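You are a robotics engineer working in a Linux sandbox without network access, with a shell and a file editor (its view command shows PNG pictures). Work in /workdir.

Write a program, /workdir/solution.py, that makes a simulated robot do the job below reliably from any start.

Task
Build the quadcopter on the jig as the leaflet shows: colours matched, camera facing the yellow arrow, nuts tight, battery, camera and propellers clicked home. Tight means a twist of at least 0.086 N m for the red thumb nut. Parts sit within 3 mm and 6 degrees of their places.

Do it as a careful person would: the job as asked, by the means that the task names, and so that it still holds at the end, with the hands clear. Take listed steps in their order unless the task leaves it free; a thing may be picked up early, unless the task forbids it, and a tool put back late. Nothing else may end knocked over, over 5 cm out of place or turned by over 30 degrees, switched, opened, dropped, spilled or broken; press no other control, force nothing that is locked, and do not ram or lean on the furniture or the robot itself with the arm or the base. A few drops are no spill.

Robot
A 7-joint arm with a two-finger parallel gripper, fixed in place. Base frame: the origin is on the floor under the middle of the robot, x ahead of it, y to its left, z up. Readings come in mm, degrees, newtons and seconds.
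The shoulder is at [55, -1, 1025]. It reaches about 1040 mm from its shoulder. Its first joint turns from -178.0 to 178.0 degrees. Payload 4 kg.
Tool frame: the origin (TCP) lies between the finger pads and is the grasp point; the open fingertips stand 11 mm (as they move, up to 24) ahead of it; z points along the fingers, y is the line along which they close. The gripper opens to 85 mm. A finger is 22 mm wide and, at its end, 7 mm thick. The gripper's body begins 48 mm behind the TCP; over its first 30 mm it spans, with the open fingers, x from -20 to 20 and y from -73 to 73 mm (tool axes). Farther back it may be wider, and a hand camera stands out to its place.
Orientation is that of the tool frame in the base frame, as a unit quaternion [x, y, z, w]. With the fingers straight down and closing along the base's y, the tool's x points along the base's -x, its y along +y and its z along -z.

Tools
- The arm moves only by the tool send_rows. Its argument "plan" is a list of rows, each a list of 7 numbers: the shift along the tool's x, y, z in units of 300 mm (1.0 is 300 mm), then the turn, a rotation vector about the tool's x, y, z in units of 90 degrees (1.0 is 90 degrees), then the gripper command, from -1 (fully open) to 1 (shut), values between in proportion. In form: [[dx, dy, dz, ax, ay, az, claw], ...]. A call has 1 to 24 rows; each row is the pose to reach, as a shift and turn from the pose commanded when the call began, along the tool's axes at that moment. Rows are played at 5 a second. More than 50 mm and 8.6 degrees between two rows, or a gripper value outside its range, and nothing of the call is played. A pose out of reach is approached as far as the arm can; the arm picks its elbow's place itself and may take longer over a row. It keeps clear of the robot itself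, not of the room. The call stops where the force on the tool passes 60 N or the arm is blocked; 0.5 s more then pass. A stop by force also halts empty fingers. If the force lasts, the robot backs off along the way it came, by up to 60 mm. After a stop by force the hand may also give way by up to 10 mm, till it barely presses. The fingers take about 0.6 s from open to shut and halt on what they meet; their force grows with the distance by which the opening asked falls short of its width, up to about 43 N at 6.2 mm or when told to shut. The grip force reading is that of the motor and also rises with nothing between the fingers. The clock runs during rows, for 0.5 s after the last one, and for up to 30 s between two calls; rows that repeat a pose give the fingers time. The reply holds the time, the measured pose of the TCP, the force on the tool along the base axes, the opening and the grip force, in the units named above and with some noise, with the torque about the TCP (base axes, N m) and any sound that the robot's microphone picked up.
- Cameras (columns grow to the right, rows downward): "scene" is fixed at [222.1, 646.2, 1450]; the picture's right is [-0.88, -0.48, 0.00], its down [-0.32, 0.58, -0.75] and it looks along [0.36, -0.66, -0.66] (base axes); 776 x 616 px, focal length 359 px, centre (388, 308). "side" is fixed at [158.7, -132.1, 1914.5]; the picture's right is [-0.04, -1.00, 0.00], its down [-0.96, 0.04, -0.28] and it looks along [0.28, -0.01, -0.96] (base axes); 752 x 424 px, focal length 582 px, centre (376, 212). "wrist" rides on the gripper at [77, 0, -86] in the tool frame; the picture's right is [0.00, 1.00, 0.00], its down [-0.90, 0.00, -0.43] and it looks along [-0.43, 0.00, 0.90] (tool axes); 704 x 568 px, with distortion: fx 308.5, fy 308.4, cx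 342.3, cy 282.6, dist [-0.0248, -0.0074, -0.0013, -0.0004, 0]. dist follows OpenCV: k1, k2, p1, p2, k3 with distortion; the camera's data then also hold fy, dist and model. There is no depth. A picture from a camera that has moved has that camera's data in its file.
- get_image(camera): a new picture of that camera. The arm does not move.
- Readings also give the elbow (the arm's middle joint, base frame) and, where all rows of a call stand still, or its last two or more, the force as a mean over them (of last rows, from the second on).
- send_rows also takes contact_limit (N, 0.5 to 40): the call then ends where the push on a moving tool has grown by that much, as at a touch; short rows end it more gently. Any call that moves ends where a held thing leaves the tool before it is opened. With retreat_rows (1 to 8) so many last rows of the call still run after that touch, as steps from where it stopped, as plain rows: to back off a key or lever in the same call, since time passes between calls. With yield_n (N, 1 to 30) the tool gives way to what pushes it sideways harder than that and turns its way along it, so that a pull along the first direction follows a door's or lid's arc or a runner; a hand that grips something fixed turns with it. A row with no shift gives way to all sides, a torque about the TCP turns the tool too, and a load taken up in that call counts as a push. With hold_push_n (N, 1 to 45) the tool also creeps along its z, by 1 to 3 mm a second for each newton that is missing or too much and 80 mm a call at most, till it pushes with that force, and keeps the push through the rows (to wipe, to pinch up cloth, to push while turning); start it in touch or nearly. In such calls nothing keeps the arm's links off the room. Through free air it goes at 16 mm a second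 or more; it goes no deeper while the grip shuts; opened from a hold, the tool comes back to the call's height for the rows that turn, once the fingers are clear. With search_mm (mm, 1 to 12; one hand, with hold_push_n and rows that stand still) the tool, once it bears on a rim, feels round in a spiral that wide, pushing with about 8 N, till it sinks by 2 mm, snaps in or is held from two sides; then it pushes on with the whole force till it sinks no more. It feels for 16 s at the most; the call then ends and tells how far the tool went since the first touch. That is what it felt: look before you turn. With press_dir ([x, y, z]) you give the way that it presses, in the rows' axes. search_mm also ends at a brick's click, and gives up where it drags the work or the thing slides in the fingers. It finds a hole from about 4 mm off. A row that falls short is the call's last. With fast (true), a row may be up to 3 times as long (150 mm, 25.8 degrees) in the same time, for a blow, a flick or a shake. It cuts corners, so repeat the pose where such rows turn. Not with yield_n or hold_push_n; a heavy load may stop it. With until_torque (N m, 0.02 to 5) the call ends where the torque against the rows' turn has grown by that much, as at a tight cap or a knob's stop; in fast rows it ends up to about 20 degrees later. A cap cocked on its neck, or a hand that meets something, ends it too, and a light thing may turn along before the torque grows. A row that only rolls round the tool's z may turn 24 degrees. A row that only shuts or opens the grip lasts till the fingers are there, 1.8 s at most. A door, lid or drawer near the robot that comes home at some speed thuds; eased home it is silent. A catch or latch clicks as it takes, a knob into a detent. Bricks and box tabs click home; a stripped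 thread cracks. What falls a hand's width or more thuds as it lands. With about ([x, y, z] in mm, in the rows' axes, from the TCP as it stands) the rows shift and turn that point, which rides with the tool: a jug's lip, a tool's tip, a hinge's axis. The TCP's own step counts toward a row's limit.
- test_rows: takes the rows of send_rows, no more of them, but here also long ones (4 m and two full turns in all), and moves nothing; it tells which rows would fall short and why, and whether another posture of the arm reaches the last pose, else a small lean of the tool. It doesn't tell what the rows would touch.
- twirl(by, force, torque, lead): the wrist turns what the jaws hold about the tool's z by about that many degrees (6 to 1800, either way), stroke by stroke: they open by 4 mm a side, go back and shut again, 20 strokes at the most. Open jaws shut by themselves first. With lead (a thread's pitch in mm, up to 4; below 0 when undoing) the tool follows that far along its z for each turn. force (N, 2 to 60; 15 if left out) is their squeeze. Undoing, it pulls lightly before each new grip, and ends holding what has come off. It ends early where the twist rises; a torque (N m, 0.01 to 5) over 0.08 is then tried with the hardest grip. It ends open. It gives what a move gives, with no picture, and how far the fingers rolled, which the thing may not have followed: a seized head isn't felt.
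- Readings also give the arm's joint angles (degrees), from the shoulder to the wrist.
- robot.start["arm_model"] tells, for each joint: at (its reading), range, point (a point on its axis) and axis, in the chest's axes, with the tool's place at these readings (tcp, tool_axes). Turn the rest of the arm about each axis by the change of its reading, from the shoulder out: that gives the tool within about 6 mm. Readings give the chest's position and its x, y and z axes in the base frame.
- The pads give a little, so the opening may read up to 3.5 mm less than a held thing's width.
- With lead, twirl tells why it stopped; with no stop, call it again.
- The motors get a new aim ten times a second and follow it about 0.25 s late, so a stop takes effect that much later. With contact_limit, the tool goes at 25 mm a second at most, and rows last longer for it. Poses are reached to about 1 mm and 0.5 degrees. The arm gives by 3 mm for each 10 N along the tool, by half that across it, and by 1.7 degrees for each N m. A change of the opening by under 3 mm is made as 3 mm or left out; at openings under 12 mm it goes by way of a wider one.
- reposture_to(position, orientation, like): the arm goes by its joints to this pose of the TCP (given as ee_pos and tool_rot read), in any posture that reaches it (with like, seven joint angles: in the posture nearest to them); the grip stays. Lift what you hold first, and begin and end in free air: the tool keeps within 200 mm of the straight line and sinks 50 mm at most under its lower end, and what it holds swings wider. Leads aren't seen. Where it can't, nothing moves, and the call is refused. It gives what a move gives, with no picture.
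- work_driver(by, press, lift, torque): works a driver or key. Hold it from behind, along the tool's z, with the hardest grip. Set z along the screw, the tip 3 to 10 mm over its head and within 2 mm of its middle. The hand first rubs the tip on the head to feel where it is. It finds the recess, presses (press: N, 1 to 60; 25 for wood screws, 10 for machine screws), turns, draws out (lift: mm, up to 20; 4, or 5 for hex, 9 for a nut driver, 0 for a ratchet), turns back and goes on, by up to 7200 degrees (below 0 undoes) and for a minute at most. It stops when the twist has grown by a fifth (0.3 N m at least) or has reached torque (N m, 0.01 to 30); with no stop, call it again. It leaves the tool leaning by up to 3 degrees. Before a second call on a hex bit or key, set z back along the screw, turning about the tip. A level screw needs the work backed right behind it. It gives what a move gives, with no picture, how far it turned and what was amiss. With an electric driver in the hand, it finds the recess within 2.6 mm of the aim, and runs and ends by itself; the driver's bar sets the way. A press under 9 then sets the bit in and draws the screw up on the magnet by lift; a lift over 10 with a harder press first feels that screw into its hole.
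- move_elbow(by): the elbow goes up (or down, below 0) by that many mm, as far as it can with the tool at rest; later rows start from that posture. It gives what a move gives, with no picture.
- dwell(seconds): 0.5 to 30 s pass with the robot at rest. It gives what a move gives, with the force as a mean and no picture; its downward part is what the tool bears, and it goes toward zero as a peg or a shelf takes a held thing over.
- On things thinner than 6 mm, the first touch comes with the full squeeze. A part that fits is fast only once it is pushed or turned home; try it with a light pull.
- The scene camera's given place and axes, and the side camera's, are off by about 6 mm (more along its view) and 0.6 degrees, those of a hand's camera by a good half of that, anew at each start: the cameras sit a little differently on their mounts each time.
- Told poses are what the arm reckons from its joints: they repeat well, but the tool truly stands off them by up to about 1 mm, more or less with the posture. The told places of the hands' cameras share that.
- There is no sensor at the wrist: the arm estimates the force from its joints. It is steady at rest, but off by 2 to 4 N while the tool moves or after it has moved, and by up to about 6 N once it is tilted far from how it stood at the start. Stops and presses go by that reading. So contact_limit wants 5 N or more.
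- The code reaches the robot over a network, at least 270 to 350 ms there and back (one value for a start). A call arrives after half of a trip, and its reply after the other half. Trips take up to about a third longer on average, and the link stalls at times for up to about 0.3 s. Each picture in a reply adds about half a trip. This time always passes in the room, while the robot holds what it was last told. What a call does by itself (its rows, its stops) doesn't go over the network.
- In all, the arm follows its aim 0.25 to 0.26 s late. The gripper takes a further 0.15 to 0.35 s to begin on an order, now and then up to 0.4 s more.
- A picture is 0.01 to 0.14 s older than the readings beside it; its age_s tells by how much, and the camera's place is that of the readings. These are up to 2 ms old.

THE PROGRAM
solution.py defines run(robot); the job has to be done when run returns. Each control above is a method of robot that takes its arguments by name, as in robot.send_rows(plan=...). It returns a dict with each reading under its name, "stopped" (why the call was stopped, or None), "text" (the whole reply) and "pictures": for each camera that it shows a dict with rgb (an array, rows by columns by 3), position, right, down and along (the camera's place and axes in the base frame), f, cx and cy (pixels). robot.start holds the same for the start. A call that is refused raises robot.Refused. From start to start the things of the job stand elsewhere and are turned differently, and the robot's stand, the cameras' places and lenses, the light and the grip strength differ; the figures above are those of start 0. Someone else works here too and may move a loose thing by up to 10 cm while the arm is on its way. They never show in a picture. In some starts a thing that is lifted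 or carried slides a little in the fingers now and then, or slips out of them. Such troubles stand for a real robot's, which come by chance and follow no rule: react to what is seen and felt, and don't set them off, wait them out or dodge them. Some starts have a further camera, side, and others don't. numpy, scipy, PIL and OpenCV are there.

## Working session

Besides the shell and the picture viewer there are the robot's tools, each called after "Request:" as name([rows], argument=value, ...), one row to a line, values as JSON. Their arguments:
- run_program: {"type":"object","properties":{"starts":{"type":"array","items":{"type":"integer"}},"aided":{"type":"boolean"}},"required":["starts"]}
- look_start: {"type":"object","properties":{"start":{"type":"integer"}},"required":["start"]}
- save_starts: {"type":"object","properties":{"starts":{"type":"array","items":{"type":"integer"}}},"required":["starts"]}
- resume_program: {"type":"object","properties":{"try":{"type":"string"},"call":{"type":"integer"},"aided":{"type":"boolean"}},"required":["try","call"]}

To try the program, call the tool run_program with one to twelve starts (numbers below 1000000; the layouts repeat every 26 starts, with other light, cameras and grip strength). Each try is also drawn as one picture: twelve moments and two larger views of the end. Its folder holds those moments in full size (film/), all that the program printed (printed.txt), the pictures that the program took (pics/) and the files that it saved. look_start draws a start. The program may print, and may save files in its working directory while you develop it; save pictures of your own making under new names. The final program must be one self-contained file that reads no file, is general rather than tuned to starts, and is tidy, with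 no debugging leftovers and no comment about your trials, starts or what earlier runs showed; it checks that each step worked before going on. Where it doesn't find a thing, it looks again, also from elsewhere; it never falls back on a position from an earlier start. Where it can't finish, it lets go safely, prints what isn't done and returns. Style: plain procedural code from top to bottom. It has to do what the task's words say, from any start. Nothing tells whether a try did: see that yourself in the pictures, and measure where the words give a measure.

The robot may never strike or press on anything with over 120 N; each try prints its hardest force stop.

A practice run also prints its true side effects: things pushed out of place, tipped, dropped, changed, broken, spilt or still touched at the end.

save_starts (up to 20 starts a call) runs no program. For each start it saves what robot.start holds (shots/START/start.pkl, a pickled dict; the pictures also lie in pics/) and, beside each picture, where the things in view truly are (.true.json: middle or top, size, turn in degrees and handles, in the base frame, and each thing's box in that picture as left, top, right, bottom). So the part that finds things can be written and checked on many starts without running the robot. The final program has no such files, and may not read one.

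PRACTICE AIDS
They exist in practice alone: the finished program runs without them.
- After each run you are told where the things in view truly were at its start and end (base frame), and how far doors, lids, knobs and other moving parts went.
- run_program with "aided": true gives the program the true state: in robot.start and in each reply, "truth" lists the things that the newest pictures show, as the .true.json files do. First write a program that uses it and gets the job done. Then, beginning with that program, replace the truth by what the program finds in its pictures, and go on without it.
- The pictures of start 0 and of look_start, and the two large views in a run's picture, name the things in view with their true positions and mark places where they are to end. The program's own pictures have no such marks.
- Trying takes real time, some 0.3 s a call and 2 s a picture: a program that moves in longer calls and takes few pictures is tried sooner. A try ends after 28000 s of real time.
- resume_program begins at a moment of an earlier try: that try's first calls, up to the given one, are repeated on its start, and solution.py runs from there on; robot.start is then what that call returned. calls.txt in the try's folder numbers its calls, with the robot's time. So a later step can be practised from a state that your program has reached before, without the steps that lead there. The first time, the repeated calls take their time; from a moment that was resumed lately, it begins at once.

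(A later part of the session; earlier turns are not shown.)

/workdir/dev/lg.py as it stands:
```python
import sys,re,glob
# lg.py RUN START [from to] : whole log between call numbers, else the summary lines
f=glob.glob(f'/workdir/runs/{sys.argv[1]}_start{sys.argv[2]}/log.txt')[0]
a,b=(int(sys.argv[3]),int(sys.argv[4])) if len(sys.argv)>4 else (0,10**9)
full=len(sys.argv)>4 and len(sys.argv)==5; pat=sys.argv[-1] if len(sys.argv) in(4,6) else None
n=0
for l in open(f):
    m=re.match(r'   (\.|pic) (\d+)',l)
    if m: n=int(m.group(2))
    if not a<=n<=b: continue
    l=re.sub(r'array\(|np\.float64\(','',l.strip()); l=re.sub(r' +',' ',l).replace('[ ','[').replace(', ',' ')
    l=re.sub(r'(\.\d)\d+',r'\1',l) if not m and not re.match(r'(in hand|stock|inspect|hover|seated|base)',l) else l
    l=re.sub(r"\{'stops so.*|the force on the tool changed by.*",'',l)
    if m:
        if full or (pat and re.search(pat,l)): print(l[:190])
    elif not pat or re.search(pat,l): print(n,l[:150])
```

Request:
run_program(starts=[63,77,43,61,62,47,39,46])

```text
start 63: the program ran to its end; ended at 39 s after 23 calls; force stops 0; side effects: none; picture: runs/023_start63/film.png
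truly, at the start (base frame, mm): studded bottom plate middle [465.0, 132.0, 762.0], turned -169.0 degrees; green motor arm middle [301.0, 498.0, 758.0], turned 14.0 degrees; orange motor arm middle [200.0, 548.0, 758.0], turned -100.0 degrees; green motor arm middle [554.0, 448.0, 758.0], turned 150.0 degrees; orange motor arm middle [356.0, 675.0, 758.0], turned 110.0 degrees; top deck middle [661.0, 221.0, 763.0], turned -40.0 degrees; red thumb nut middle [267.0, 399.0, 747.0], turned 139.0 degrees; red thumb nut middle [196.0, 788.0, 747.0], turned 46.0 degrees; red thumb nut middle [125.0, 435.0, 747.0], turned -171.0 degrees; red thumb nut middle [60.0, 506.0, 747.0], turned 47.0 degrees; blue flight battery middle [461.0, 707.0, 753.0], turned 84.0 degrees; white nose camera middle [412.0, 564.0, 750.0], turned 93.0 degrees; green two-blade propeller middle [639.0, 61.0, 764.0], turned -73.0 degrees; orange two-blade propeller middle [695.0, 74.0, 764.0], turned -80.0 degrees; green two-blade propeller middle [808.0, 99.0, 764.0], turned -75.0 degrees; orange two-blade propeller middle [752.0, 87.0, 764.0], turned -82.0 degrees
truly, at the end (base frame, mm): studded bottom plate middle [465.0, 132.0, 762.0], turned -169.0 degrees; green motor arm middle [301.0, 498.0, 758.0], turned 14.0 degrees; orange motor arm middle [200.0, 548.0, 758.0], turned -100.0 degrees; green motor arm middle [554.0, 448.0, 758.0], turned 150.0 degrees; orange motor arm middle [356.0, 675.0, 758.0], turned 110.0 degrees; top deck middle [661.0, 221.0, 763.0], turned -40.0 degrees; red thumb nut middle [267.0, 399.0, 747.0], turned 139.0 degrees; red thumb nut middle [196.0, 788.0, 747.0], turned 46.0 degrees; red thumb nut middle [125.0, 435.0, 747.0], turned -171.0 degrees;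 red thumb nut middle [60.0, 506.0, 747.0], turned 47.0 degrees; blue flight battery middle [461.0, 707.0, 753.0], turned 84.0 degrees; white nose camera middle [412.0, 564.0, 750.0], turned 93.0 degrees; green two-blade propeller middle [639.0, 61.0, 764.0], turned -73.0 degrees; orange two-blade propeller middle [695.0, 74.0, 764.0], turned -80.0 degrees; green two-blade propeller middle [808.0, 99.0, 764.0], turned -75.0 degrees; orange two-blade propeller middle [752.0, 87.0, 764.0], turned -82.0 degrees
Looking again: the arm stopped on its way: None
Looking again: the arm stopped on its way: None
Looking again: the arm stopped on its way: None
Not done: the jig and its leaflet aren't to be seen. Not fitted:

start 77: the program ran to its end; ended at 1668 s after 576 calls; force stops 0; side effects: none; picture: runs/023_start77/film.png
truly, at the start (base frame, mm): studded bottom plate middle [536.0, 93.0, 762.0], turned -157.0 degrees; green motor arm middle [206.0, 305.0, 758.0], turned 144.0 degrees; orange motor arm middle [304.0, 355.0, 758.0], turned -45.0 degrees; green motor arm middle [383.0, 464.0, 758.0], turned 65.0 degrees; orange motor arm middle [347.0, 164.0, 758.0], turned -32.0 degrees; top deck middle [689.0, 167.0, 763.0], turned -40.0 degrees; red thumb nut middle [410.0, 651.0, 747.0], turned 150.0 degrees; red thumb nut middle [356.0, 579.0, 747.0], turned -116.0 degrees; red thumb nut middle [493.0, 545.0, 747.0], turned 167.0 degrees; red thumb nut middle [224.0, 477.0, 755.0], turned 15.0 degrees; blue flight battery middle [316.0, 610.0, 753.0], turned 142.0 degrees; white nose camera middle [546.0, 601.0, 750.0], turned 17.0 degrees; green two-blade propeller middle [712.0, -118.0, 764.0], turned -14.0 degrees; orange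 two-blade propeller middle [729.0, -62.0, 764.0], turned -21.0 degrees; green two-blade propeller middle [764.0, 48.0, 764.0], turned -16.0 degrees; orange two-blade propeller middle [747.0, -7.0, 764.0], turned -23.0 degrees
truly, at the end (base frame, mm): studded bottom plate middle [464.0, 259.0, 770.0], turned 134.0 degrees; green motor arm middle [540.0, 258.0, 781.0], turned 0.0 degrees; orange motor arm middle [464.0, 334.0, 781.0], turned 90.0 degrees; green motor arm middle [388.0, 259.0, 781.0], turned 180.0 degrees; orange motor arm middle [463.0, 183.0, 781.0], turned -90.0 degrees; top deck middle [463.0, 258.0, 774.0], turned -46.0 degrees; red thumb nut middle [464.0, 301.0, 778.0], turned 100.0 degrees; red thumb nut middle [506.0, 258.0, 778.0], turned -172.0 degrees; red thumb nut middle [421.0, 259.0, 778.0], turned 65.0 degrees; red thumb nut middle [463.0, 216.0, 778.0], turned -71.0 degrees; blue flight battery middle [472.0, 266.0, 785.0], turned 134.0 degrees; white nose camera middle [421.0, 217.0, 786.0], turned -46.0 degrees; green two-blade propeller middle [584.0, 258.0, 791.0], turned -1.0 degrees; orange two-blade propeller middle [463.0, 378.0, 791.0], turned 92.0 degrees; green two-blade propeller middle [344.0, 259.0, 791.0], turned -1.0 degrees; orange two-blade propeller middle [463.0, 139.0, 791.0], turned 92.0 degrees
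The quadcopter is built.

start 43: the program ran to its end; ended at 1913 s after 673 calls; force stops 0; side effects: none; picture: runs/023_start43/film.png
truly, at the start (base frame, mm): studded bottom plate middle [478.0, 65.0, 758.0], turned 8.0 degrees; green motor arm middle [263.0, 232.0, 758.0], turned -27.0 degrees; orange motor arm middle [430.0, 400.0, 758.0], turned 145.0 degrees; green motor arm middle [368.0, 561.0, 758.0], turned -132.0 degrees; orange motor arm middle [381.0, 316.0, 758.0], turned 145.0 degrees; top deck middle [690.0, 232.0, 752.0], turned -130.0 degrees; red thumb nut middle [196.0, 533.0, 747.0], turned -146.0 degrees; red thumb nut middle [481.0, 530.0, 747.0], turned -150.0 degrees; red thumb nut middle [116.0, 414.0, 747.0], turned -57.0 degrees; red thumb nut middle [267.0, 558.0, 747.0], turned 123.0 degrees; blue flight battery middle [556.0, 505.0, 753.0], turned -54.0 degrees; white nose camera middle [294.0, 595.0, 750.0], turned -57.0 degrees; green two-blade propeller middle [776.0, -160.0, 764.0], turned -16.0 degrees; orange two-blade propeller middle [796.0, -106.0, 764.0], turned -23.0 degrees; green two-blade propeller middle [835.0, 3.0, 764.0], turned -18.0 degrees; orange two-blade propeller middle [816.0, -51.0, 764.0], turned -25.0 degrees
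truly, at the end (base frame, mm): studded bottom plate middle [535.0, 188.0, 770.0], turned -45.0 degrees; green motor arm middle [459.0, 188.0, 781.0], turned 179.0 degrees; orange motor arm middle [534.0, 112.0, 781.0], turned -90.0 degrees; green motor arm middle [611.0, 188.0, 781.0], turned 0.0 degrees; orange motor arm middle [534.0, 263.0, 781.0], turned 90.0 degrees; top deck middle [535.0, 187.0, 774.0], turned -45.0 degrees; red thumb nut middle [535.0, 230.0, 778.0], turned 132.0 degrees; red thumb nut middle [492.0, 188.0, 778.0], turned 110.0 degrees; red thumb nut middle [577.0, 187.0, 778.0], turned -138.0 degrees; red thumb nut middle [535.0, 145.0, 778.0], turned -15.0 degrees; blue flight battery middle [544.0, 196.0, 785.0], turned -45.0 degrees; white nose camera middle [493.0, 145.0, 786.0], turned -45.0 degrees; green two-blade propeller middle [655.0, 188.0, 791.0], turned -1.0 degrees; orange two-blade propeller middle [534.0, 308.0, 791.0], turned 92.0 degrees; green two-blade propeller middle [415.0, 188.0, 791.0], turned -3.0 degrees; orange two-blade propeller middle [534.0, 68.0, 791.0], turned 91.0 degrees
Trying again: the orange arm doesn't go in
Trying again: the deck slipped out of the fingers
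Trying again: the camera has slid in the fingers
Trying again: the camera has moved
The orange propeller is fast, but the pictures don't bear out its place.
The quadcopter is built.

start 61: the program ran to its end; ended at 2953 s after 885 calls; force stops 0; side effects: none; picture: runs/023_start61/film.png
truly, at the start (base frame, mm): studded bottom plate middle [565.0, 53.0, 764.0], turned -138.0 degrees; green motor arm middle [135.0, 426.0, 758.0], turned -43.0 degrees; orange motor arm middle [485.0, 609.0, 758.0], turned 22.0 degrees; green motor arm middle [528.0, 494.0, 758.0], turned -73.0 degrees; orange motor arm middle [218.0, 573.0, 758.0], turned -134.0 degrees; top deck middle [719.0, 171.0, 759.0], turned 36.0 degrees; red thumb nut middle [367.0, 211.0, 747.0], turned 141.0 degrees; red thumb nut middle [302.0, 423.0, 747.0], turned -179.0 degrees; red thumb nut middle [346.0, 599.0, 747.0], turned -114.0 degrees; red thumb nut middle [263.0, 392.0, 747.0], turned 58.0 degrees; blue flight battery middle [460.0, 408.0, 753.0], turned -166.0 degrees; white nose camera middle [601.0, 415.0, 750.0], turned 87.0 degrees; green two-blade propeller middle [695.0, -51.0, 764.0], turned -55.0 degrees; orange two-blade propeller middle [745.0, -21.0, 764.0], turned -62.0 degrees; green two-blade propeller middle [845.0, 39.0, 764.0], turned -57.0 degrees; orange two-blade propeller middle [795.0, 9.0, 764.0], turned -64.0 degrees
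truly, at the end (base frame, mm): studded bottom plate middle [534.0, 259.0, 770.0], turned -45.0 degrees; green motor arm middle [610.0, 259.0, 781.0], turned 0.0 degrees; orange motor arm middle [534.0, 183.0, 781.0], turned -90.0 degrees; green motor arm middle [458.0, 259.0, 781.0], turned -180.0 degrees; orange motor arm middle [534.0, 334.0, 781.0], turned 90.0 degrees; top deck middle [533.0, 258.0, 774.0], turned -45.0 degrees; red thumb nut middle [492.0, 259.0, 778.0], turned 64.0 degrees; red thumb nut middle [534.0, 216.0, 778.0], turned 48.0 degrees; red thumb nut middle [534.0, 301.0, 778.0], turned -159.0 degrees; red thumb nut middle [576.0, 259.0, 778.0], turned -26.0 degrees; blue flight battery middle [542.0, 267.0, 785.0], turned 135.0 degrees; white nose camera middle [491.0, 217.0, 786.0], turned -45.0 degrees; green two-blade propeller middle [414.0, 258.0, 791.0], turned -1.0 degrees; orange two-blade propeller middle [534.0, 139.0, 791.0], turned 92.0 degrees; green two-blade propeller middle [654.0, 259.0, 791.0], turned 0.0 degrees; orange two-blade propeller middle [534.0, 378.0, 791.0], turned 91.0 degrees
Trying again: the nut isn't home
Trying again: the nut isn't home
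Trying again: the nut has slid in the fingers
While letting go: the arm stopped on its way: None
While letting go: the arm stopped on its way: None
Trying again: the arm stopped on its way: None
Trying again: the nut slipped out of the fingers
Trying again: the nut has slid in the fingers
Trying again: the nut doesn't go in
Trying again: the nut doesn't go in
Trying again: the camera has slid in the fingers
The quadcopter is built.

start 62: the program ran to its end; ended at 1774 s after 621 calls; force stops 0; side effects: none; picture: runs/023_start62/film.png
truly, at the start (base frame, mm): studded bottom plate middle [364.0, -371.0, 763.0], turned -170.0 degrees; green motor arm middle [315.0, 27.0, 758.0], turned 95.0 degrees; orange motor arm middle [632.0, -280.0, 758.0], turned 106.0 degrees; green motor arm middle [424.0, 31.0, 758.0], turned -63.0 degrees; orange motor arm middle [516.0, 66.0, 758.0], turned 82.0 degrees; top deck middle [631.0, -527.0, 746.0], turned 174.0 degrees; red thumb nut middle [304.0, -151.0, 747.0], turned -160.0 degrees; red thumb nut middle [507.0, 318.0, 747.0], turned 120.0 degrees; red thumb nut middle [575.0, 119.0, 747.0], turned 179.0 degrees; red thumb nut middle [388.0, 226.0, 755.0], turned -153.0 degrees; blue flight battery middle [740.0, 77.0, 753.0], turned 57.0 degrees; white nose camera middle [649.0, -166.0, 750.0], turned 158.0 degrees; green two-blade propeller middle [347.0, -538.0, 764.0], turned -82.0 degrees; orange two-blade propeller middle [405.0, -534.0, 764.0], turned -89.0 degrees; green two-blade propeller middle [520.0, -525.0, 764.0], turned -84.0 degrees; orange two-blade propeller middle [463.0, -529.0, 764.0], turned -91.0 degrees
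truly, at the end (base frame, mm): studded bottom plate middle [460.0, -195.0, 770.0], turned -90.0 degrees; green motor arm middle [515.0, -249.0, 781.0], turned -45.0 degrees; orange motor arm middle [407.0, -249.0, 781.0], turned -135.0 degrees; green motor arm middle [407.0, -142.0, 781.0], turned 135.0 degrees; orange motor arm middle [514.0, -142.0, 781.0], turned 45.0 degrees; top deck middle [460.0, -196.0, 774.0], turned -90.0 degrees; red thumb nut middle [430.0, -165.0, 778.0], turned 148.0 degrees; red thumb nut middle [490.0, -166.0, 778.0], turned 48.0 degrees; red thumb nut middle [430.0, -225.0, 778.0], turned 45.0 degrees; red thumb nut middle [490.0, -226.0, 778.0], turned 47.0 degrees; blue flight battery middle [472.0, -196.0, 785.0], turned 91.0 degrees; white nose camera middle [401.0, -196.0, 786.0], turned -89.0 degrees; green two-blade propeller middle [546.0, -280.0, 791.0], turned -46.0 degrees; orange two-blade propeller middle [546.0, -111.0, 791.0], turned 46.0 degrees; green two-blade propeller middle [376.0, -111.0, 791.0], turned -46.0 degrees; orange two-blade propeller middle [376.0, -281.0, 791.0], turned 46.0 degrees
Trying again: no grip on the nut
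Trying again: the camera has slid in the fingers
The quadcopter is built.

start 47: the program ran to its end; ended at 1768 s after 710 calls; force stops 0; side effects: none; picture: runs/023_start47/film.png
truly, at the start (base frame, mm): studded bottom plate middle [526.0, 130.0, 765.0], turned -107.0 degrees; green motor arm middle [327.0, 201.0, 758.0], turned -48.0 degrees; orange motor arm middle [485.0, 482.0, 758.0], turned -89.0 degrees; green motor arm middle [301.0, 499.0, 758.0], turned -79.0 degrees; orange motor arm middle [236.0, 405.0, 758.0], turned 123.0 degrees; top deck middle [688.0, 268.0, 761.0], turned -150.0 degrees; red thumb nut middle [178.0, 671.0, 747.0], turned -67.0 degrees; red thumb nut middle [394.0, 562.0, 747.0], turned -39.0 degrees; red thumb nut middle [166.0, 308.0, 747.0], turned 48.0 degrees; red thumb nut middle [409.0, 381.0, 756.0], turned 61.0 degrees; blue flight battery middle [377.0, 656.0, 753.0], turned 91.0 degrees; white nose camera middle [576.0, 353.0, 750.0], turned -105.0 degrees; green two-blade propeller middle [661.0, -25.0, 764.0], turned -46.0 degrees; orange two-blade propeller middle [705.0, 12.0, 764.0], turned -53.0 degrees; green two-blade propeller middle [794.0, 87.0, 764.0], turned -48.0 degrees; orange two-blade propeller middle [749.0, 50.0, 764.0], turned -55.0 degrees
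truly, at the end (base frame, mm): studded bottom plate middle [130.0, 579.0, 759.0], turned 91.0 degrees; green motor arm middle [182.0, 527.0, 782.0], turned -46.0 degrees; orange motor arm middle [183.0, 634.0, 770.0], turned 43.0 degrees; green motor arm middle [66.0, 608.0, 763.0], turned -179.0 degrees; orange motor arm middle [120.0, 524.0, 775.0], turned -52.0 degrees; top deck middle [130.0, 579.0, 765.0], turned 91.0 degrees; red thumb nut middle [178.0, 671.0, 747.0], turned -67.0 degrees; red thumb nut middle [396.0, 564.0, 747.0], turned -37.0 degrees; red thumb nut middle [166.0, 308.0, 747.0], turned 48.0 degrees; red thumb nut middle [159.0, 551.0, 775.0], turned -51.0 degrees; blue flight battery middle [378.0, 657.0, 753.0], turned 90.0 degrees; white nose camera middle [576.0, 353.0, 750.0], turned -105.0 degrees; green two-blade propeller middle [661.0, -25.0, 764.0], turned -46.0 degrees; orange two-blade propeller middle [705.0, 12.0, 764.0], turned -53.0 degrees; green two-blade propeller middle [794.0, 87.0, 764.0], turned -48.0 degrees; orange two-blade propeller middle [749.0, 50.0, 764.0], turned -55.0 degrees
Trying again: the nut was in the way
Trying again: the nut isn't home
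Trying again: the nut isn't home
Trying again: the nut was in the way
Trying again: no grip on the nut
Trying again: the nut was in the way
Trying again: the nut was in the way
Trying again: the nut was in the way
Trying again: the nut was in the way
Trying again: the nut was in the way
Trying again: the nut was in the way
Trying again: the deck isn't where it was
Trying again: the green arm has slid in the fingers
Not done: the green arm can't be fitted. Not fitted: green propeller, green propeller, orange propeller, orange propeller, green arm, green arm, orange arm, orange arm, battery, nut, nut, nut, nut, deck, camera

start 39: the program ran to its end; ended at 1702 s after 614 calls; force stops 0; side effects: none; picture: runs/023_start39/film.png
truly, at the start (base frame, mm): studded bottom plate middle [335.0, -387.0, 761.0], turned -149.0 degrees; green motor arm middle [364.0, 77.0, 758.0], turned 92.0 degrees; orange motor arm middle [604.0, 32.0, 758.0], turned 85.0 degrees; green motor arm middle [442.0, -56.0, 758.0], turned 8.0 degrees; orange motor arm middle [449.0, 43.0, 758.0], turned 128.0 degrees; top deck middle [593.0, -353.0, 760.0], turned -147.0 degrees; red thumb nut middle [371.0, 262.0, 747.0], turned 136.0 degrees; red thumb nut middle [313.0, 293.0, 747.0], turned 5.0 degrees; red thumb nut middle [544.0, -191.0, 756.0], turned 169.0 degrees; red thumb nut middle [321.0, 126.0, 747.0], turned 170.0 degrees; blue flight battery middle [626.0, -152.0, 753.0], turned 142.0 degrees; white nose camera middle [608.0, 160.0, 750.0], turned -157.0 degrees; green two-blade propeller middle [378.0, -595.0, 764.0], turned -77.0 degrees; orange two-blade propeller middle [435.0, -586.0, 764.0], turned -84.0 degrees; green two-blade propeller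 middle [550.0, -569.0, 764.0], turned -79.0 degrees; orange two-blade propeller middle [492.0, -578.0, 764.0], turned -86.0 degrees
truly, at the end (base frame, mm): studded bottom plate middle [461.0, -196.0, 770.0], turned -90.0 degrees; green motor arm middle [514.0, -249.0, 781.0], turned -45.0 degrees; orange motor arm middle [514.0, -142.0, 781.0], turned 45.0 degrees; green motor arm middle [407.0, -142.0, 781.0], turned 134.0 degrees; orange motor arm middle [407.0, -249.0, 781.0], turned -135.0 degrees; top deck middle [460.0, -196.0, 774.0], turned -90.0 degrees; red thumb nut middle [490.0, -226.0, 778.0], turned 44.0 degrees; red thumb nut middle [491.0, -166.0, 778.0], turned -94.0 degrees; red thumb nut middle [431.0, -166.0, 778.0], turned -128.0 degrees; red thumb nut middle [430.0, -226.0, 778.0], turned 48.0 degrees; blue flight battery middle [472.0, -196.0, 785.0], turned 90.0 degrees; white nose camera middle [401.0, -196.0, 786.0], turned -90.0 degrees; green two-blade propeller middle [545.0, -280.0, 791.0], turned -47.0 degrees; orange two-blade propeller middle [545.0, -111.0, 791.0], turned 46.0 degrees; green two-blade propeller middle [376.0, -110.0, 791.0], turned -47.0 degrees; orange two-blade propeller middle [376.0, -280.0, 791.0], turned 46.0 degrees
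Trying again: the deck was in the way
Trying again: the deck slipped out of the fingers
The quadcopter is built.

start 46: the program ran to its end; ended at 629 s after 335 calls; force stops 0; side effects: none; picture: runs/023_start46/film.png
truly, at the start (base frame, mm): studded bottom plate middle [496.0, 192.0, 766.0], turned -140.0 degrees; green motor arm middle [272.0, 575.0, 758.0], turned 37.0 degrees; orange motor arm middle [339.0, 782.0, 758.0], turned 17.0 degrees; green motor arm middle [140.0, 794.0, 758.0], turned -4.0 degrees; orange motor arm middle [183.0, 501.0, 758.0], turned 148.0 degrees; top deck middle [592.0, 323.0, 760.0], turned -154.0 degrees; red thumb nut middle [-2.0, 607.0, 747.0], turned 32.0 degrees; red thumb nut middle [91.0, 659.0, 747.0], turned 25.0 degrees; red thumb nut middle [354.0, 661.0, 747.0], turned -54.0 degrees; red thumb nut middle [343.0, 350.0, 756.0], turned -105.0 degrees; blue flight battery middle [407.0, 531.0, 753.0], turned -87.0 degrees; white nose camera middle [485.0, 443.0, 750.0], turned 180.0 degrees; green two-blade propeller middle [675.0, 11.0, 764.0], turned -26.0 degrees; orange two-blade propeller middle [704.0, 61.0, 764.0], turned -33.0 degrees; green two-blade propeller middle [762.0, 162.0, 764.0], turned -28.0 degrees; orange two-blade propeller middle [733.0, 112.0, 764.0], turned -35.0 degrees
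truly, at the end (base frame, mm): studded bottom plate middle [393.0, 329.0, 770.0], turned 135.0 degrees; green motor arm middle [318.0, 329.0, 781.0], turned -180.0 degrees; orange motor arm middle [394.0, 404.0, 781.0], turned 90.0 degrees; green motor arm middle [468.0, 329.0, 781.0], turned 0.0 degrees; orange motor arm middle [393.0, 253.0, 781.0], turned -90.0 degrees; top deck middle [570.0, -28.0, 746.0], turned -90.0 degrees; red thumb nut middle [-2.0, 607.0, 747.0], turned 32.0 degrees; red thumb nut middle [91.0, 659.0, 747.0], turned 25.0 degrees; red thumb nut middle [354.0, 661.0, 747.0], turned -54.0 degrees; red thumb nut middle [81.0, 441.0, 747.0], turned -111.0 degrees; blue flight battery middle [407.0, 531.0, 753.0], turned -87.0 degrees; white nose camera middle [485.0, 443.0, 750.0], turned 180.0 degrees; green two-blade propeller middle [675.0, 11.0, 764.0], turned -26.0 degrees; orange two-blade propeller middle [704.0, 61.0, 764.0], turned -33.0 degrees; green two-blade propeller middle [762.0, 162.0, 764.0], turned -28.0 degrees; orange two-blade propeller middle [733.0, 112.0, 764.0], turned -35.0 degrees
Trying again: the nut was in the way
Trying again: the green arm has slid in the fingers
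Trying again: there is no way to move the deck
Trying again: there is no way to move the deck
Trying again: there is no way to move the deck
Trying again: there is no way to move the deck
Trying again: there is no way to move the deck
Trying again: there is no way to move the deck
Trying again: there is no way to move the deck
Trying again: there is no way to move the deck
Trying again: there is no way to move the deck
Trying again: there is no way to move the deck
Trying again: there is no way to move the deck
Trying again: there is no way to move the deck
Trying again: there is no way to move the deck
Not done: the deck can't be fitted. Not fitted: green propeller, green propeller, orange propeller, orange propeller, battery, nut, nut, nut, nut, deck, camera
```

```bash
cd /workdir
python dev/lg.py 023 63 0 30 | cut -c1-250 | sed -E 's/F \[[^]]*\] gap [0-9. ]*//' | head -24; cat /tmp/moved.txt /tmp/dropped.txt | cut -c1-260
```

```text
. 0 start_job<run<<module> 0.0 [459.3 30.8 1020.3] q [130 -42 88 96 41 86 133]
. 1 travel<look_from 5.8 [421.5 -183.2 1012.3] q [95 -16 105 109 29 58 66]
. 2 travel<look_from<survey 7.2 [421.2 -183.6 1012.2] q [100 -12 115 109 23 56 72]
. 3 travel<look_from 11.7 [380.4 -410.3 1003.7] q [98 -15 148 109 16 29 -12]
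. 4 travel<look_from<survey 12.8 [380.5 -410.2 1003.5] q [98 -15 148 109 16 29 -12]
. 5 travel<look_from 13.9 [380.6 -410.2 1003.6] q [98 -15 148 109 16 29 -12]
. 6 travel<look_from<survey 15.0 [380.5 -410.2 1003.5] q [98 -15 148 109 16 29 -12]
pic 7
. 8 travel<look_from 18.0 [519.5 -242.9 1003.0] q [117 -15 141 110 20 29 -16]
. 9 travel<look_from<survey 19.1 [519.2 -243.3 1003.1] q [117 -15 141 110 20 29 -16]
pic 10
. 11 travel<look_from 22.2 [577.9 -35.8 1003.1] q [136 -17 135 109 25 31 -20]
. 12 travel<look_from<survey 24.2 [578.1 -35.8 1003.0] q [156 -14 160 109 7 29 -3]
pic 13
. 14 travel<look_from 27.1 [547.9 178.3 1003.6] q [160 -17 134 109 26 31 -21]
. 15 travel<look_from<survey 29.0 [548.2 177.9 1003.7] q [175 -14 154 109 11 29 -7]
pic 16
. 17 travel<look_from 31.9 [433.2 361.6 1003.9] q [174 -22 118 109 40 35 -34]
. 18 travel<look_from<survey 33.1 [433.5 361.3 1003.8] q [174 -22 118 109 40 35 -33]
pic 19
. 20 travel<look_from 35.5 [354.2 414.9 1004.5] q [175 -35 94 111 62 50 -52]
. 21 travel<look_from 36.8 [351.4 415.5 1004.4] q [176 -35 94 111 62 50 -53]
. 22 travel<look_from 38.0 [349.7 415.8 1005.3] q [175 -34 94 111 61 49 -52]
. 23 recover<run 39.1 [349.7 416.0 1005.1] q [175 -34 94 111 61 49 -52]
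0 2 FAIL the nut can't be fitted [478. 108.  -2.] r446 up[-0. -0.  1.] [444. -94.  -2.] r580 up[-0.  0. -1.] 85s can 30 leaf 16 bend 9 aside ['nut', 'nut', 'nut', 'nut', 'nut', 'nut', 'nut', 'nut', 'nut', 'nut', 'nut', 'nut', 'nut', 'nut'] 
1 1 FAIL the green propeller can't be fitted [-471. -142.   -5.] r809 up[0. 0. 1.] 187s can 30 leaf 14 bend 13 aside [] {'there is no way to move the green propeller': 14}
6 1 FAIL the green propeller can't be fitted [-402. -142.   -6.] r791 up[0. 0. 1.] 38s can 30 leaf 17 bend 12 aside [] {'there is no way to move the green propeller': 14}
8 1 FAIL the orange propeller can't be fitted [-428.  -45.   -6.] r811 up[0. 0. 1.] 59s can 30 leaf 23 bend 3 aside [] {'there is no way to move the orange propeller': 14}
11 2 FAIL the green propeller can't be fitted [-466. -161.   -6.] r824 up[0. 0. 1.] 39s can 30 leaf 30 bend 15 aside ['camera'] {'there is no way to move the green propeller': 14}
12 1 FAIL the green propeller can't be fitted [-423.  -71.   -6.] r818 up[0. 0. 1.] 59s can 30 leaf 20 bend 13 aside ['nut', 'camera'] {'the nut was in the way': 1, 'there is no way to move the green propeller': 14}
13 1 FAIL the green propeller can't be fitted [-378. -159.   -6.] r802 up[0. 0. 1.] 41s can 30 leaf 20 bend 10 aside ['deck', 'nut'] {'the deck was in the way': 1, 'there is no way to move the green propeller': 14}
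15 2 FAIL the battery can't be fitted [ 212. -365.    4.] r782 up[0. 0. 1.] 24s can 30 leaf 30 bend 9 aside ['nut', 'nut'] {'no viewpoint battery': 14}
2 3 FAIL the deck can't be fitted [528. 110.   2.] r551 up[ 0. -0. -1.] 7s can 30 leaf 30 bend -49 aside ['green ar', 'deck', 'deck', 'deck', 'deck', 'deck', 'deck', 'deck', 'deck', 'deck', 'deck', 'deck', 'deck', 'deck', 'deck'] 
4 3 FAIL the plate can't be fitted [480. -76.  10.] r553 up[-0. -0. -1.] 7s can 30 leaf 30 bend 27 aside ['plate', 'plate', 'plate', 'plate', 'plate', 'plate', 'plate', 'plate', 'plate', 'plate', 'plate', 'plate', 'plate', 'plate'] 
6 3 FAIL the deck can't be fitted [486.  62.   2.] r559 up[ 0. -0. -1.] 10s can 30 leaf 30 bend -26 aside ['deck', 'deck', 'deck', 'deck', 'deck', 'deck', 'deck', 'deck', 'deck', 'deck', 'deck', 'deck', 'deck', 'deck'] {'unwind': 1}
7 3 FAIL the deck can't be fitted [492.  56.   2.] r526 up[ 0.  0. -1.] 11s can 30 leaf 30 bend 12 aside ['green ar', 'deck', 'deck', 'deck', 'deck', 'deck', 'deck', 'deck', 'deck', 'deck', 'deck', 'deck', 'deck', 'deck', 'deck'] {'unwind': 2}
10 3 FAIL the nut can't be fitted [513. -46.  -3.] r547 up[-0.  0.  1.] [ 168. -148.   -3.] r548 up[ 0.  0. -1.] 126s can 30 leaf 17 bend 13 aside ['green ar', 'green ar', 'nut', 'nut', 'nut', 'nut', 'nut', 'nut', 'nut', 'nut', 'nut', 'nut', 'nut', 'nut', 'nut
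11 3 FAIL the orange arm can't be fitted [456. 134.   4.] r593 up[0.9 0.5 0. ] 12s can 30 leaf 30 bend 20 aside ['orange a', 'orange a', 'orange a', 'orange a', 'orange a', 'orange a', 'orange a', 'orange a', 'orange a', 'orange a', 'orange a', 'orange a', 'or
13 3 FAIL the deck can't be fitted [ 456. -124.    2.] r581 up[ 0.  0. -1.] 11s can 30 leaf 20 bend 12 aside ['green ar', 'orange a', 'orange a', 'deck', 'deck', 'deck', 'deck', 'deck', 'deck', 'deck', 'deck', 'deck', 'deck', 'deck', 'deck', 'deck', 'deck'] {'
14 3 FAIL the plate can't be fitted [486. 128.  11.] r590 up[ 0. -0. -1.] 3s can 30 leaf 30 bend 19 aside ['plate', 'plate', 'plate', 'plate', 'plate', 'plate', 'plate', 'plate', 'plate', 'plate', 'plate', 'plate', 'plate', 'plate'] 
15 3 FAIL the plate can't be fitted [564. 116.  11.] r590 up[ 0.  0. -1.] 6s can 30 leaf 30 bend 29 aside ['plate', 'plate', 'plate', 'plate', 'plate', 'plate', 'plate', 'plate', 'plate', 'plate', 'plate', 'plate', 'plate', 'plate'] 
16 3 FAIL the nut can't be fitted [441. -72.  -3.] r722 up[ 0. -0.  1.] [270.   2.  -3.] r588 up[-0.  0. -1.] 90s can 30 leaf 16 bend -41 aside ['nut', 'nut', 'nut', 'nut', 'nut', 'nut', 'nut', 'nut', 'nut', 'nut', 'nut', 'nut', 'nut', 'nut', 'nut'] {'the nut 
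17 3 FAIL the orange propeller can't be fitted [-374.  -85.   -6.] r798 up[0. 0. 1.] [-392.   23.   14.] r743 up[ 0. -0.  1.] 59s can 30 leaf 10 bend -26 aside ['green ar', 'green ar', 'green ar', 'orange a', 'nut', 'nut', 'nut', 'nut', 'nut', 'battery'] {'unw
19 3 FAIL the nut can't be fitted [283. -61.  -3.] r543 up[ 0. -0.  1.] [ 271. -220.   -3.] r697 up[-0. -0.  1.] [392.  23.  -3.] r503 up[-0.  0. -1.] [ 156. -106.   -3.] r572 up[ 0.  0. -1.] 135s can 30 leaf 13 bend 12 aside ['green ar', 'green ar', 'nut', 'n
20 3 FAIL the orange arm can't be fitted [-276.  -40.    4.] r579 up[ 0.7 -0.7  0. ] 29s can 30 leaf 30 bend 18 aside ['orange a', 'orange a', 'green ar', 'orange a', 'orange a', 'orange a', 'orange a', 'orange a', 'orange a', 'orange a', 'orange a', 'orange a
21 3 FAIL the orange arm can't be fitted [ 119. -210.    4.] r679 up[0.7 0.7 0. ] 16s can 30 leaf 30 bend -28 aside [] {'unwind': 2, 'there is no way to move the orange arm': 14}
24 3 FAIL the nut can't be fitted [437.  26.  -2.] r594 up[0. 0. 1.] [309.  -2.  -2.] r559 up[ 0. -0.  1.] [514.  30.  -0.] r637 up[-0.6 -0.8  0. ] [264. -28.  -2.] r568 up[-0.  0. -1.] 108s can 30 leaf 16 bend 13 aside ['green ar', 'orange a', 'nut', 'nut', '
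25 3 FAIL the nut can't be fitted [ 289. -332.   -3.] r821 up[0. 0. 1.] [258. -58.  -3.] r549 up[-0.  0. -1.] 108s can 30 leaf 30 bend 9 aside ['nut', 'nut', 'nut', 'nut', 'nut', 'nut', 'nut', 'nut', 'nut', 'nut', 'nut', 'nut', 'nut', 'nut'] {'unwind': 1}
```

```bash
cd /workdir && python dev/lg.py 023 47 0 330 'twirl|TROUBLE|lowered|searched|STEP|base|hold nut|in hand nut|grip nut' | cut -c1-230 | sed -E 's/ q \[[^]]*\]//' | tail -42
```

```text
. 268 twirl<screw_home<fit_part 626.4 [386.5 292.9 809.0] F [0.1 1.1 -2.7] gap 0.0 37.8 the jaws are shut and hold nothing {'fingers rolled': 0.0 'strokes': 0}
. 269 twirl<screw_home 627.5 [386.5 293.0 809.0] F [-0.9 -1.4 4.0] gap 0.0 36.8
. 270 twirl<screw_home<fit_part 630.0 [386.3 292.7 809.0] F [0.3 0.5 -3.1] gap 0.0 37.8 the jaws are shut and hold nothing {'fingers rolled': 0.0 'strokes': 0}
270 twirled 4320.0 False
. 271 twirl<screw_home 634.4 [387.3 292.3 808.9] F [0.0 -2.1 3.3] gap 0.0 36.9
. 272 twirl<screw_home 635.8 [386.2 293.3 808.7] F [-1.6 0.0 6.9] gap 0.0 37.0
. 273 twirl<screw_home<fit_part 638.1 [386.1 292.3 808.9] F [-0.6 2.5 -2.4] gap 0.0 37.6 the jaws are shut and hold nothing {'fingers rolled': 0.0 'strokes': 0}
. 275 twirl<screw_home 640.8 [386.7 293.7 805.3] F [-0.8 1.1 -2.7] gap 28.0 0.0
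. 276 twirl<screw_home<fit_part 702.9 [386.2 293.2 807.9] F [0.0 1.2 -2.8] gap 26.4 0.0 {'fingers rolled': -720.0 'strokes': 5}
. 278 twirl<screw_home 708.3 [386.2 294.3 806.2] F [1.7 1.9 -1.5] gap 26.4 0.0
. 279 twirl<screw_home 710.5 [387.0 293.5 805.4] F [1.1 0.9 -3.6] gap 26.4 0.1
. 280 twirl<screw_home<fit_part 771.6 [384.9 292.6 807.5] F [-0.2 1.1 -3.5] gap 26.4 0.1 {'fingers rolled': -720.0 'strokes': 5}
. 282 twirl<screw_home 777.0 [386.7 293.3 806.4] F [0.3 1.1 -3.8] gap 26.4 0.0
. 283 twirl<screw_home 779.2 [387.1 293.4 806.0] F [0.3 3.6 -1.6] gap 26.4 0.0
. 284 twirl<screw_home<fit_part 841.4 [385.4 292.7 806.9] F [0.8 2.6 -2.5] gap 26.4 0.1 {'fingers rolled': -720.0 'strokes': 5}
286 TROUBLE the nut isn't home
304 grip nut -0.9 17.9 17.4 [-0.0 0.4 -0.5 0.1 -0.0 0.1]
305 hold nut 0.8 [-0.3 0.0 -0. 0. 0. 0. ]
309 in hand nut 0.77 [0. 0. 0. 0. -0. 0.]
309 in hand nut 0.77 [0.17 0. -0.18 0. -2.75 0. ]
309 in hand nut 0.77 [0.18 0. -0.19 0. -2.83 0. ]
309 base jig 0.54 [0.21 0.06 -0. -0. -0. 0. ]
309 base deck 0.03 [-0.04 0.1 0. 0. -0. 0. ]
311 lowered nut [-0.4 1.3 11. -0.0 -0.1 0.0]
312 searched nut [-1.8 4.7 6.1 -1.6 0.6 -0.8 ]
. 314 twirl<screw_home 910.2 [386.8 296.1 802.0] F [3.1 0.6 -2.3] gap 28.0 0.9
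. 315 twirl<screw_home 911.6 [384.9 296.6 802.2] F [2.8 3.0 -2.3] gap 28.0 0.4
. 316 twirl<screw_home<fit_part 968.6 [397.4 294.6 802.2] F [-1.4 2.1 -2.1] gap 25.6 0.1 {'fingers rolled': 720.0 'strokes': 7}
. 317 twirl<screw_home 973.1 [390.7 296.1 804.6] F [1.3 0.0 -3.4] gap 25.9 1.5
. 318 twirl<screw_home 975.5 [385.7 298.4 806.1] F [3.4 2.6 -4.0] gap 25.9 1.2
. 319 twirl<screw_home<fit_part 1037.1 [398.8 291.6 807.0] F [0.3 1.6 -2.1] gap 25.3 0.1 {'fingers rolled': 720.0 'strokes': 7}
. 320 twirl<screw_home 1038.5 [387.8 299.1 806.4] F [5.4 2.4 -1.8] gap 25.9 2.5
. 321 twirl<screw_home<fit_part 1087.4 [399.4 291.6 806.8] F [0.0 3.5 -2.8] gap 25.6 0.1 {'fingers rolled': 720.0 'strokes': 5}
. 322 twirl<screw_home 1091.8 [392.7 293.9 806.8] F [5.2 -1.0 -1.9] gap 26.4 2.9
. 323 twirl<screw_home 1094.0 [387.2 299.4 806.9] F [3.6 2.6 -3.6] gap 25.9 2.0
. 324 twirl<screw_home<fit_part 1095.7 [386.9 300.5 809.5] F [1.1 2.4 -3.1] gap 0.0 36.5 the grip shut on nothing {'fingers rolled': 0.0 'strokes': 0}
. 325 twirl<screw_home 1096.7 [386.8 300.3 809.4] F [1.9 5.4 2.9] gap 0.0 37.0
. 326 twirl<screw_home<fit_part 1099.0 [385.7 299.1 809.2] F [1.1 2.9 -3.8] gap 0.0 35.9 the jaws are shut and hold nothing {'fingers rolled': 0.0 'strokes': 0}
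. 327 twirl<screw_home 1100.0 [385.8 299.1 809.1] F [0.5 4.3 2.9] gap 0.0 36.1
. 328 twirl<screw_home<fit_part 1102.3 [385.7 298.1 809.6] F [1.1 2.6 -3.5] gap 0.0 36.3 the jaws are shut and hold nothing {'fingers rolled': 0.0 'strokes': 0}
. 329 twirl<screw_home 1103.3 [385.6 298.1 809.4] F [1.6 1.2 3.8] gap 0.0 36.2
. 330 twirl<screw_home<fit_part 1105.7 [385.2 297.8 809.3] F [2.0 2.0 -2.8] gap 0.0 36.1 the jaws are shut and hold nothing {'fingers rolled': 0.0 'strokes': 0}
```

```bash
cd /workdir && python dev/lg.py 023 47 222 258 | grep -v '^pic' | cut -c1-200 | sed -E 's/ q \[[^]]*\]//' | grep -vE 'travel|look_at'; echo; python dev/lg.py 023 61 0 900 'twirled|TROUBLE|lowered nut|searched|STEP|base deck|rolled' | cut -c1-200 | sed -E 's/ q \[[^]]*\]//; s/twirl<screw_home<fit_part//' | sed -n 7,50p
```

```text
. 222 feel_to<lower_onto 380.7 [429.3 293.2 795.3] F [-1.2 0.8 -0.3] gap 36.5 46.8 stopped in row 5: touch
222 lowered deck [-0.3 -0.0 0.7 0.0 0. 0.1]
. 223 set_gap<let_go<fit_part 382.1 [429.4 293.3 795.3] F [-1.0 0.8 -1.1] gap 46.4 0.0
. 224 draw_back<let_go 383.3 [429.6 293.0 835.1] F [-0.8 1.0 -3.9] gap 46.4 0.1
229 jig 0.8 [-0.0 -0.1 -0. ]
229 follow plate 0.5 [0.3 0.7 -0.0]
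229 follow deck 0.6 [0.5 -0.1 0.0]
229 seated deck 0.68 [0.45 -0.14 0.59 -0. 0.01 0.2 ]
229 STEP 6 deck (258 116)
234 inspect nut 0.98 ([0.36 0.39 -0.6 ]) [371.82 492.  746.05]) [-0. 0. 1.]))
234 plan nut 0.8 410 ((0 0 2.3) 2.5 0 0 0 8.0) 4.0) -30)
236 hover nut 0.91 [0.21 -0.11 1. 0. 0. -0.9 ] [0.01 0.02 -0. -0. -0. -0. ]
. 237 set_gap<pick_up<take 407.8 [370.4 488.8 809.2] F [-0.8 0.9 -1.7] gap 26.4 0.1
. 238 move<pick_up 408.8 [370.3 488.8 807.9] F [0.0 0.9 -1.6] gap 26.4 0.0
. 239 feel_to<pick_up 411.6 [370.5 488.6 769.6] F [-1.4 0.0 -2.0] gap 26.4 0.2
. 240 set_gap<pick_up<take 413.1 [370.1 488.6 770.4] F [-1.2 0.3 -2.3] gap 16.8 46.7
240 grip nut -0.1 16.8 17.4 [-0.1 -0.3 0.6 0.1 0.0 -0.1]
241 hold nut 0.6 [-0.2 0. -0. 0. 0. -0. ]
. 242 feel_to<pick_up 415.1 [370.4 489.2 783.9] F [-0.3 0.4 -3.2] gap 16.8 47.0
. 243 move<pick_up 416.1 [370.1 488.9 799.7] F [-0.9 1.1 -2.5] gap 16.8 24.0
245 in hand nut 0.14 [0. -0. 0. -0. -0. 0.]
245 in hand nut 0.81 [0.3 -0. 1.74 0. 0.18 -0. ]
245 in hand nut 0.81 [0.31 -0. 1.74 0. 0.2 -0. ]
245 base jig 0.81 [0.21 -0.58 -0. -0. 0. -0. ]
245 base deck 0.52 [-0.29 0.2 0. 0. -0. 0. ]
. 246 move<lower_onto 421.5 [383.6 295.1 817.4] F [1.3 0.8 -2.5] gap 16.3 46.5
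. 247 feel_to<lower_onto 423.3 [383.6 295.2 808.5] F [-0.7 1.9 -2.7] gap 16.3 46.4 stopped in row 5: touch
247 lowered nut [-0.3 0.3 5.2 -0.0 0.1 0.1]
. 248 set_gap<screw_home<fit_part 424.8 [383.6 295.2 808.5] F [-0.8 2.0 -3.3] gap 27.5 0.1
. 249 twirl<screw_home 429.1 [386.7 293.2 805.9] F [-0.7 -0.2 -1.0] gap 27.5 0.0
. 250 twirl<screw_home 430.6 [387.0 293.3 805.4] F [-0.7 -0.8 -2.5] gap 27.5 0.0
. 251 twirl<screw_home<fit_part 479.2 [385.5 292.9 805.0] F [-0.4 0.3 -2.0] gap 27.5 0.1 {'fingers rolled': 720.0 'strokes': 5}
. 252 twirl<screw_home 483.6 [386.2 293.7 805.5] F [-1.4 0.8 -1.9] gap 27.5 0.0
. 253 twirl<screw_home 485.8 [386.7 292.8 805.6] F [-0.7 0.4 -2.1] gap 27.5 0.0
. 254 twirl<screw_home<fit_part 534.7 [385.7 293.1 804.5] F [0.0 1.0 -2.6] gap 27.5 0.0 {'fingers rolled': 720.0 'strokes': 5}
. 255 twirl<screw_home 539.1 [386.6 293.9 805.7] F [-0.9 0.1 -2.9] gap 27.5 0.0
. 256 twirl<screw_home 541.3 [387.1 293.5 805.9] F [-0.2 1.7 -1.6] gap 27.5 0.0
. 257 twirl<screw_home<fit_part 589.8 [385.4 293.9 804.6] F [-0.3 0.9 -2.6] gap 26.9 0.0 {'fingers rolled': 720.0 'strokes': 5}
. 258 twirl<screw_home 594.2 [385.8 293.4 805.3] F [-0.5 1.5 -1.3] gap 26.9 0.0

222 base deck 0.49 [-0.15 0.03 -0. -0. 0. -0. ]
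224 lowered nut [-0.6 -0.0 4.8 -0.0 0.1 0.2]
. 228  484.1 [490.8 257.7 804.2] F [-0.6 1.7 1.1] gap 25.6 0.0 {'fingers rolled': 720.0 'strokes': 5}
. 231  540.2 [491.1 257.7 804.7] F [1.4 0.4 0.0] gap 25.6 0.0 {'fingers rolled': 720.0 'strokes': 5}
. 234  596.1 [490.8 257.6 804.7] F [-1.0 0.7 0.9] gap 25.6 0.1 {'fingers rolled': 720.0 'strokes': 5}
. 237  617.9 [494.6 260.3 810.4] F [2.0 0.8 2.5] gap 0.0 38.8 the grip shut on nothing {'fingers rolled': 11.0 'strokes': 1}
. 239  621.9 [491.3 258.8 808.3] F [0.0 0.9 1.8] gap 0.0 39.3 the jaws are shut and hold nothing {'fingers rolled': 0.0 'strokes': 0}
. 241  625.4 [491.1 258.2 808.3] F [-0.8 0.3 1.7] gap 0.0 38.4 the jaws are shut and hold nothing {'fingers rolled': 0.0 'strokes': 0}
. 243  628.8 [490.4 258.0 808.2] F [-0.8 0.2 2.3] gap 0.0 38.4 the jaws are shut and hold nothing {'fingers rolled': 0.0 'strokes': 0}
. 245  632.5 [489.9 258.2 808.3] F [-0.8 0.1 2.4] gap 0.0 38.4 the jaws are shut and hold nothing {'fingers rolled': 0.0 'strokes': 0}
. 247  636.2 [490.7 258.0 808.3] F [-0.9 -0.4 0.3] gap 0.0 38.6 the jaws are shut and hold nothing {'fingers rolled': 0.0 'strokes': 0}
247 twirled 4320.0 False
. 250  644.8 [490.9 258.2 808.3] F [0.5 0.7 3.0] gap 0.0 38.4 the jaws are shut and hold nothing {'fingers rolled': 0.0 'strokes': 0}
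. 253  674.3 [493.3 260.6 808.7] F [0.2 0.2 1.7] gap 0.0 39.1 the grip shut on nothing {'fingers rolled': -270.0 'strokes': 2}
. 256  740.8 [491.2 257.8 808.8] F [0.8 -0.3 2.9] gap 25.6 0.1 {'fingers rolled': -720.0 'strokes': 5}
. 260  810.3 [490.9 257.4 808.9] F [0.4 0.7 0.5] gap 25.6 0.1 {'fingers rolled': -720.0 'strokes': 5}
262 TROUBLE the nut isn't home
285 base deck 0.04 [-0.01 -0.02 -0. -0. -0. -0. ]
287 lowered nut [0.3 0.0 13.9 0.1 0.1 -0.1 ]
288 searched nut [-0.6 -1.1 5.7 0.6 -1.5 -0.3]
. 292  932.3 [491.2 256.9 804.7] F [0.0 1.2 1.1] gap 45.6 0.2 {'fingers rolled': 720.0 'strokes': 5}
. 295  988.0 [490.9 257.8 804.9] F [0.0 1.0 0.7] gap 25.6 0.1 {'fingers rolled': 720.0 'strokes': 5}
. 298  1013.3 [491.0 257.9 805.4] F [0.3 0.0 2.0] gap 25.6 0.0 the twist at the wrist rose to the torque asked for {'fingers rolled': 208.
298 twirled 1648.0 True
304 STEP 7 nut (1598 125)
321 base deck 0.53 [-0.5 0.4 0. -0. 0. 0. ]
323 lowered nut [0.3 0.4 4.6 -0.0 0.1 -0.0]
. 327  1118.4 [532.6 214.9 804.6] F [-0.5 1.0 1.0] gap 26.8 0.0 {'fingers rolled': 720.0 'strokes': 5}
. 330  1174.2 [532.9 215.8 805.2] F [0.5 -0.5 0.9] gap 25.6 0.0 {'fingers rolled': 720.0 'strokes': 5}
. 333  1230.4 [532.7 215.3 804.4] F [-0.4 0.8 1.5] gap 25.6 0.1 {'fingers rolled': 720.0 'strokes': 5}
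. 336  1250.0 [532.8 215.1 806.0] F [0.3 0.8 0.2] gap 25.6 0.0 the twist at the wrist rose to the torque asked for {'fingers rolled': 12.0 
336 twirled 2172.0 True
342 STEP 8 nut (1981 134)
358 base deck 0.44 [-0.21 -0.73 0. -0. -0. -0. ]
360 lowered nut [-0.0 0.7 4.5 0.1 -0.1 0.0]
. 363  1343.4 [576.4 257.9 804.5] F [-0.5 -0.6 2.8] gap 25.6 0.1 {'fingers rolled': 720.0 'strokes': 5}
. 366  1399.8 [575.9 256.9 805.6] F [1.4 1.4 1.0] gap 25.6 0.0 {'fingers rolled': 720.0 'strokes': 5}
. 369  1455.3 [575.5 257.3 803.7] F [-1.4 -0.7 2.2] gap 25.6 0.1 {'fingers rolled': 720.0 'strokes': 5}
. 372  1464.9 [575.4 257.7 808.3] F [-1.0 -0.9 1.2] gap 0.0 38.4 the jaws are shut and hold nothing {'fingers rolled': 0.0 'strokes': 0}
. 374  1468.5 [574.9 257.1 808.1] F [0.6 0.2 1.7] gap 0.0 38.4 the jaws are shut and hold nothing {'fingers rolled': 0.0 'strokes': 0}
. 376  1472.0 [575.4 257.2 808.2] F [0.0 0.0 1.9] gap 0.0 38.3 the jaws are shut and hold nothing {'fingers rolled': 0.0 'strokes': 0}
. 378  1475.5 [575.0 256.7 808.0] F [1.0 0.5 3.3] gap 0.0 38.0 the jaws are shut and hold nothing {'fingers rolled': 0.0 'strokes': 0}
. 380  1479.2 [574.1 256.9 808.3] F [2.2 0.3 3.0] gap 0.0 38.5 the jaws are shut and hold nothing {'fingers rolled': 0.0 'strokes': 0}
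. 382  1482.8 [574.8 256.8 808.2] F [1.4 -0.5 2.1] gap 0.0 38.5 the jaws are shut and hold nothing {'fingers rolled': 0.0 'strokes': 0}
```

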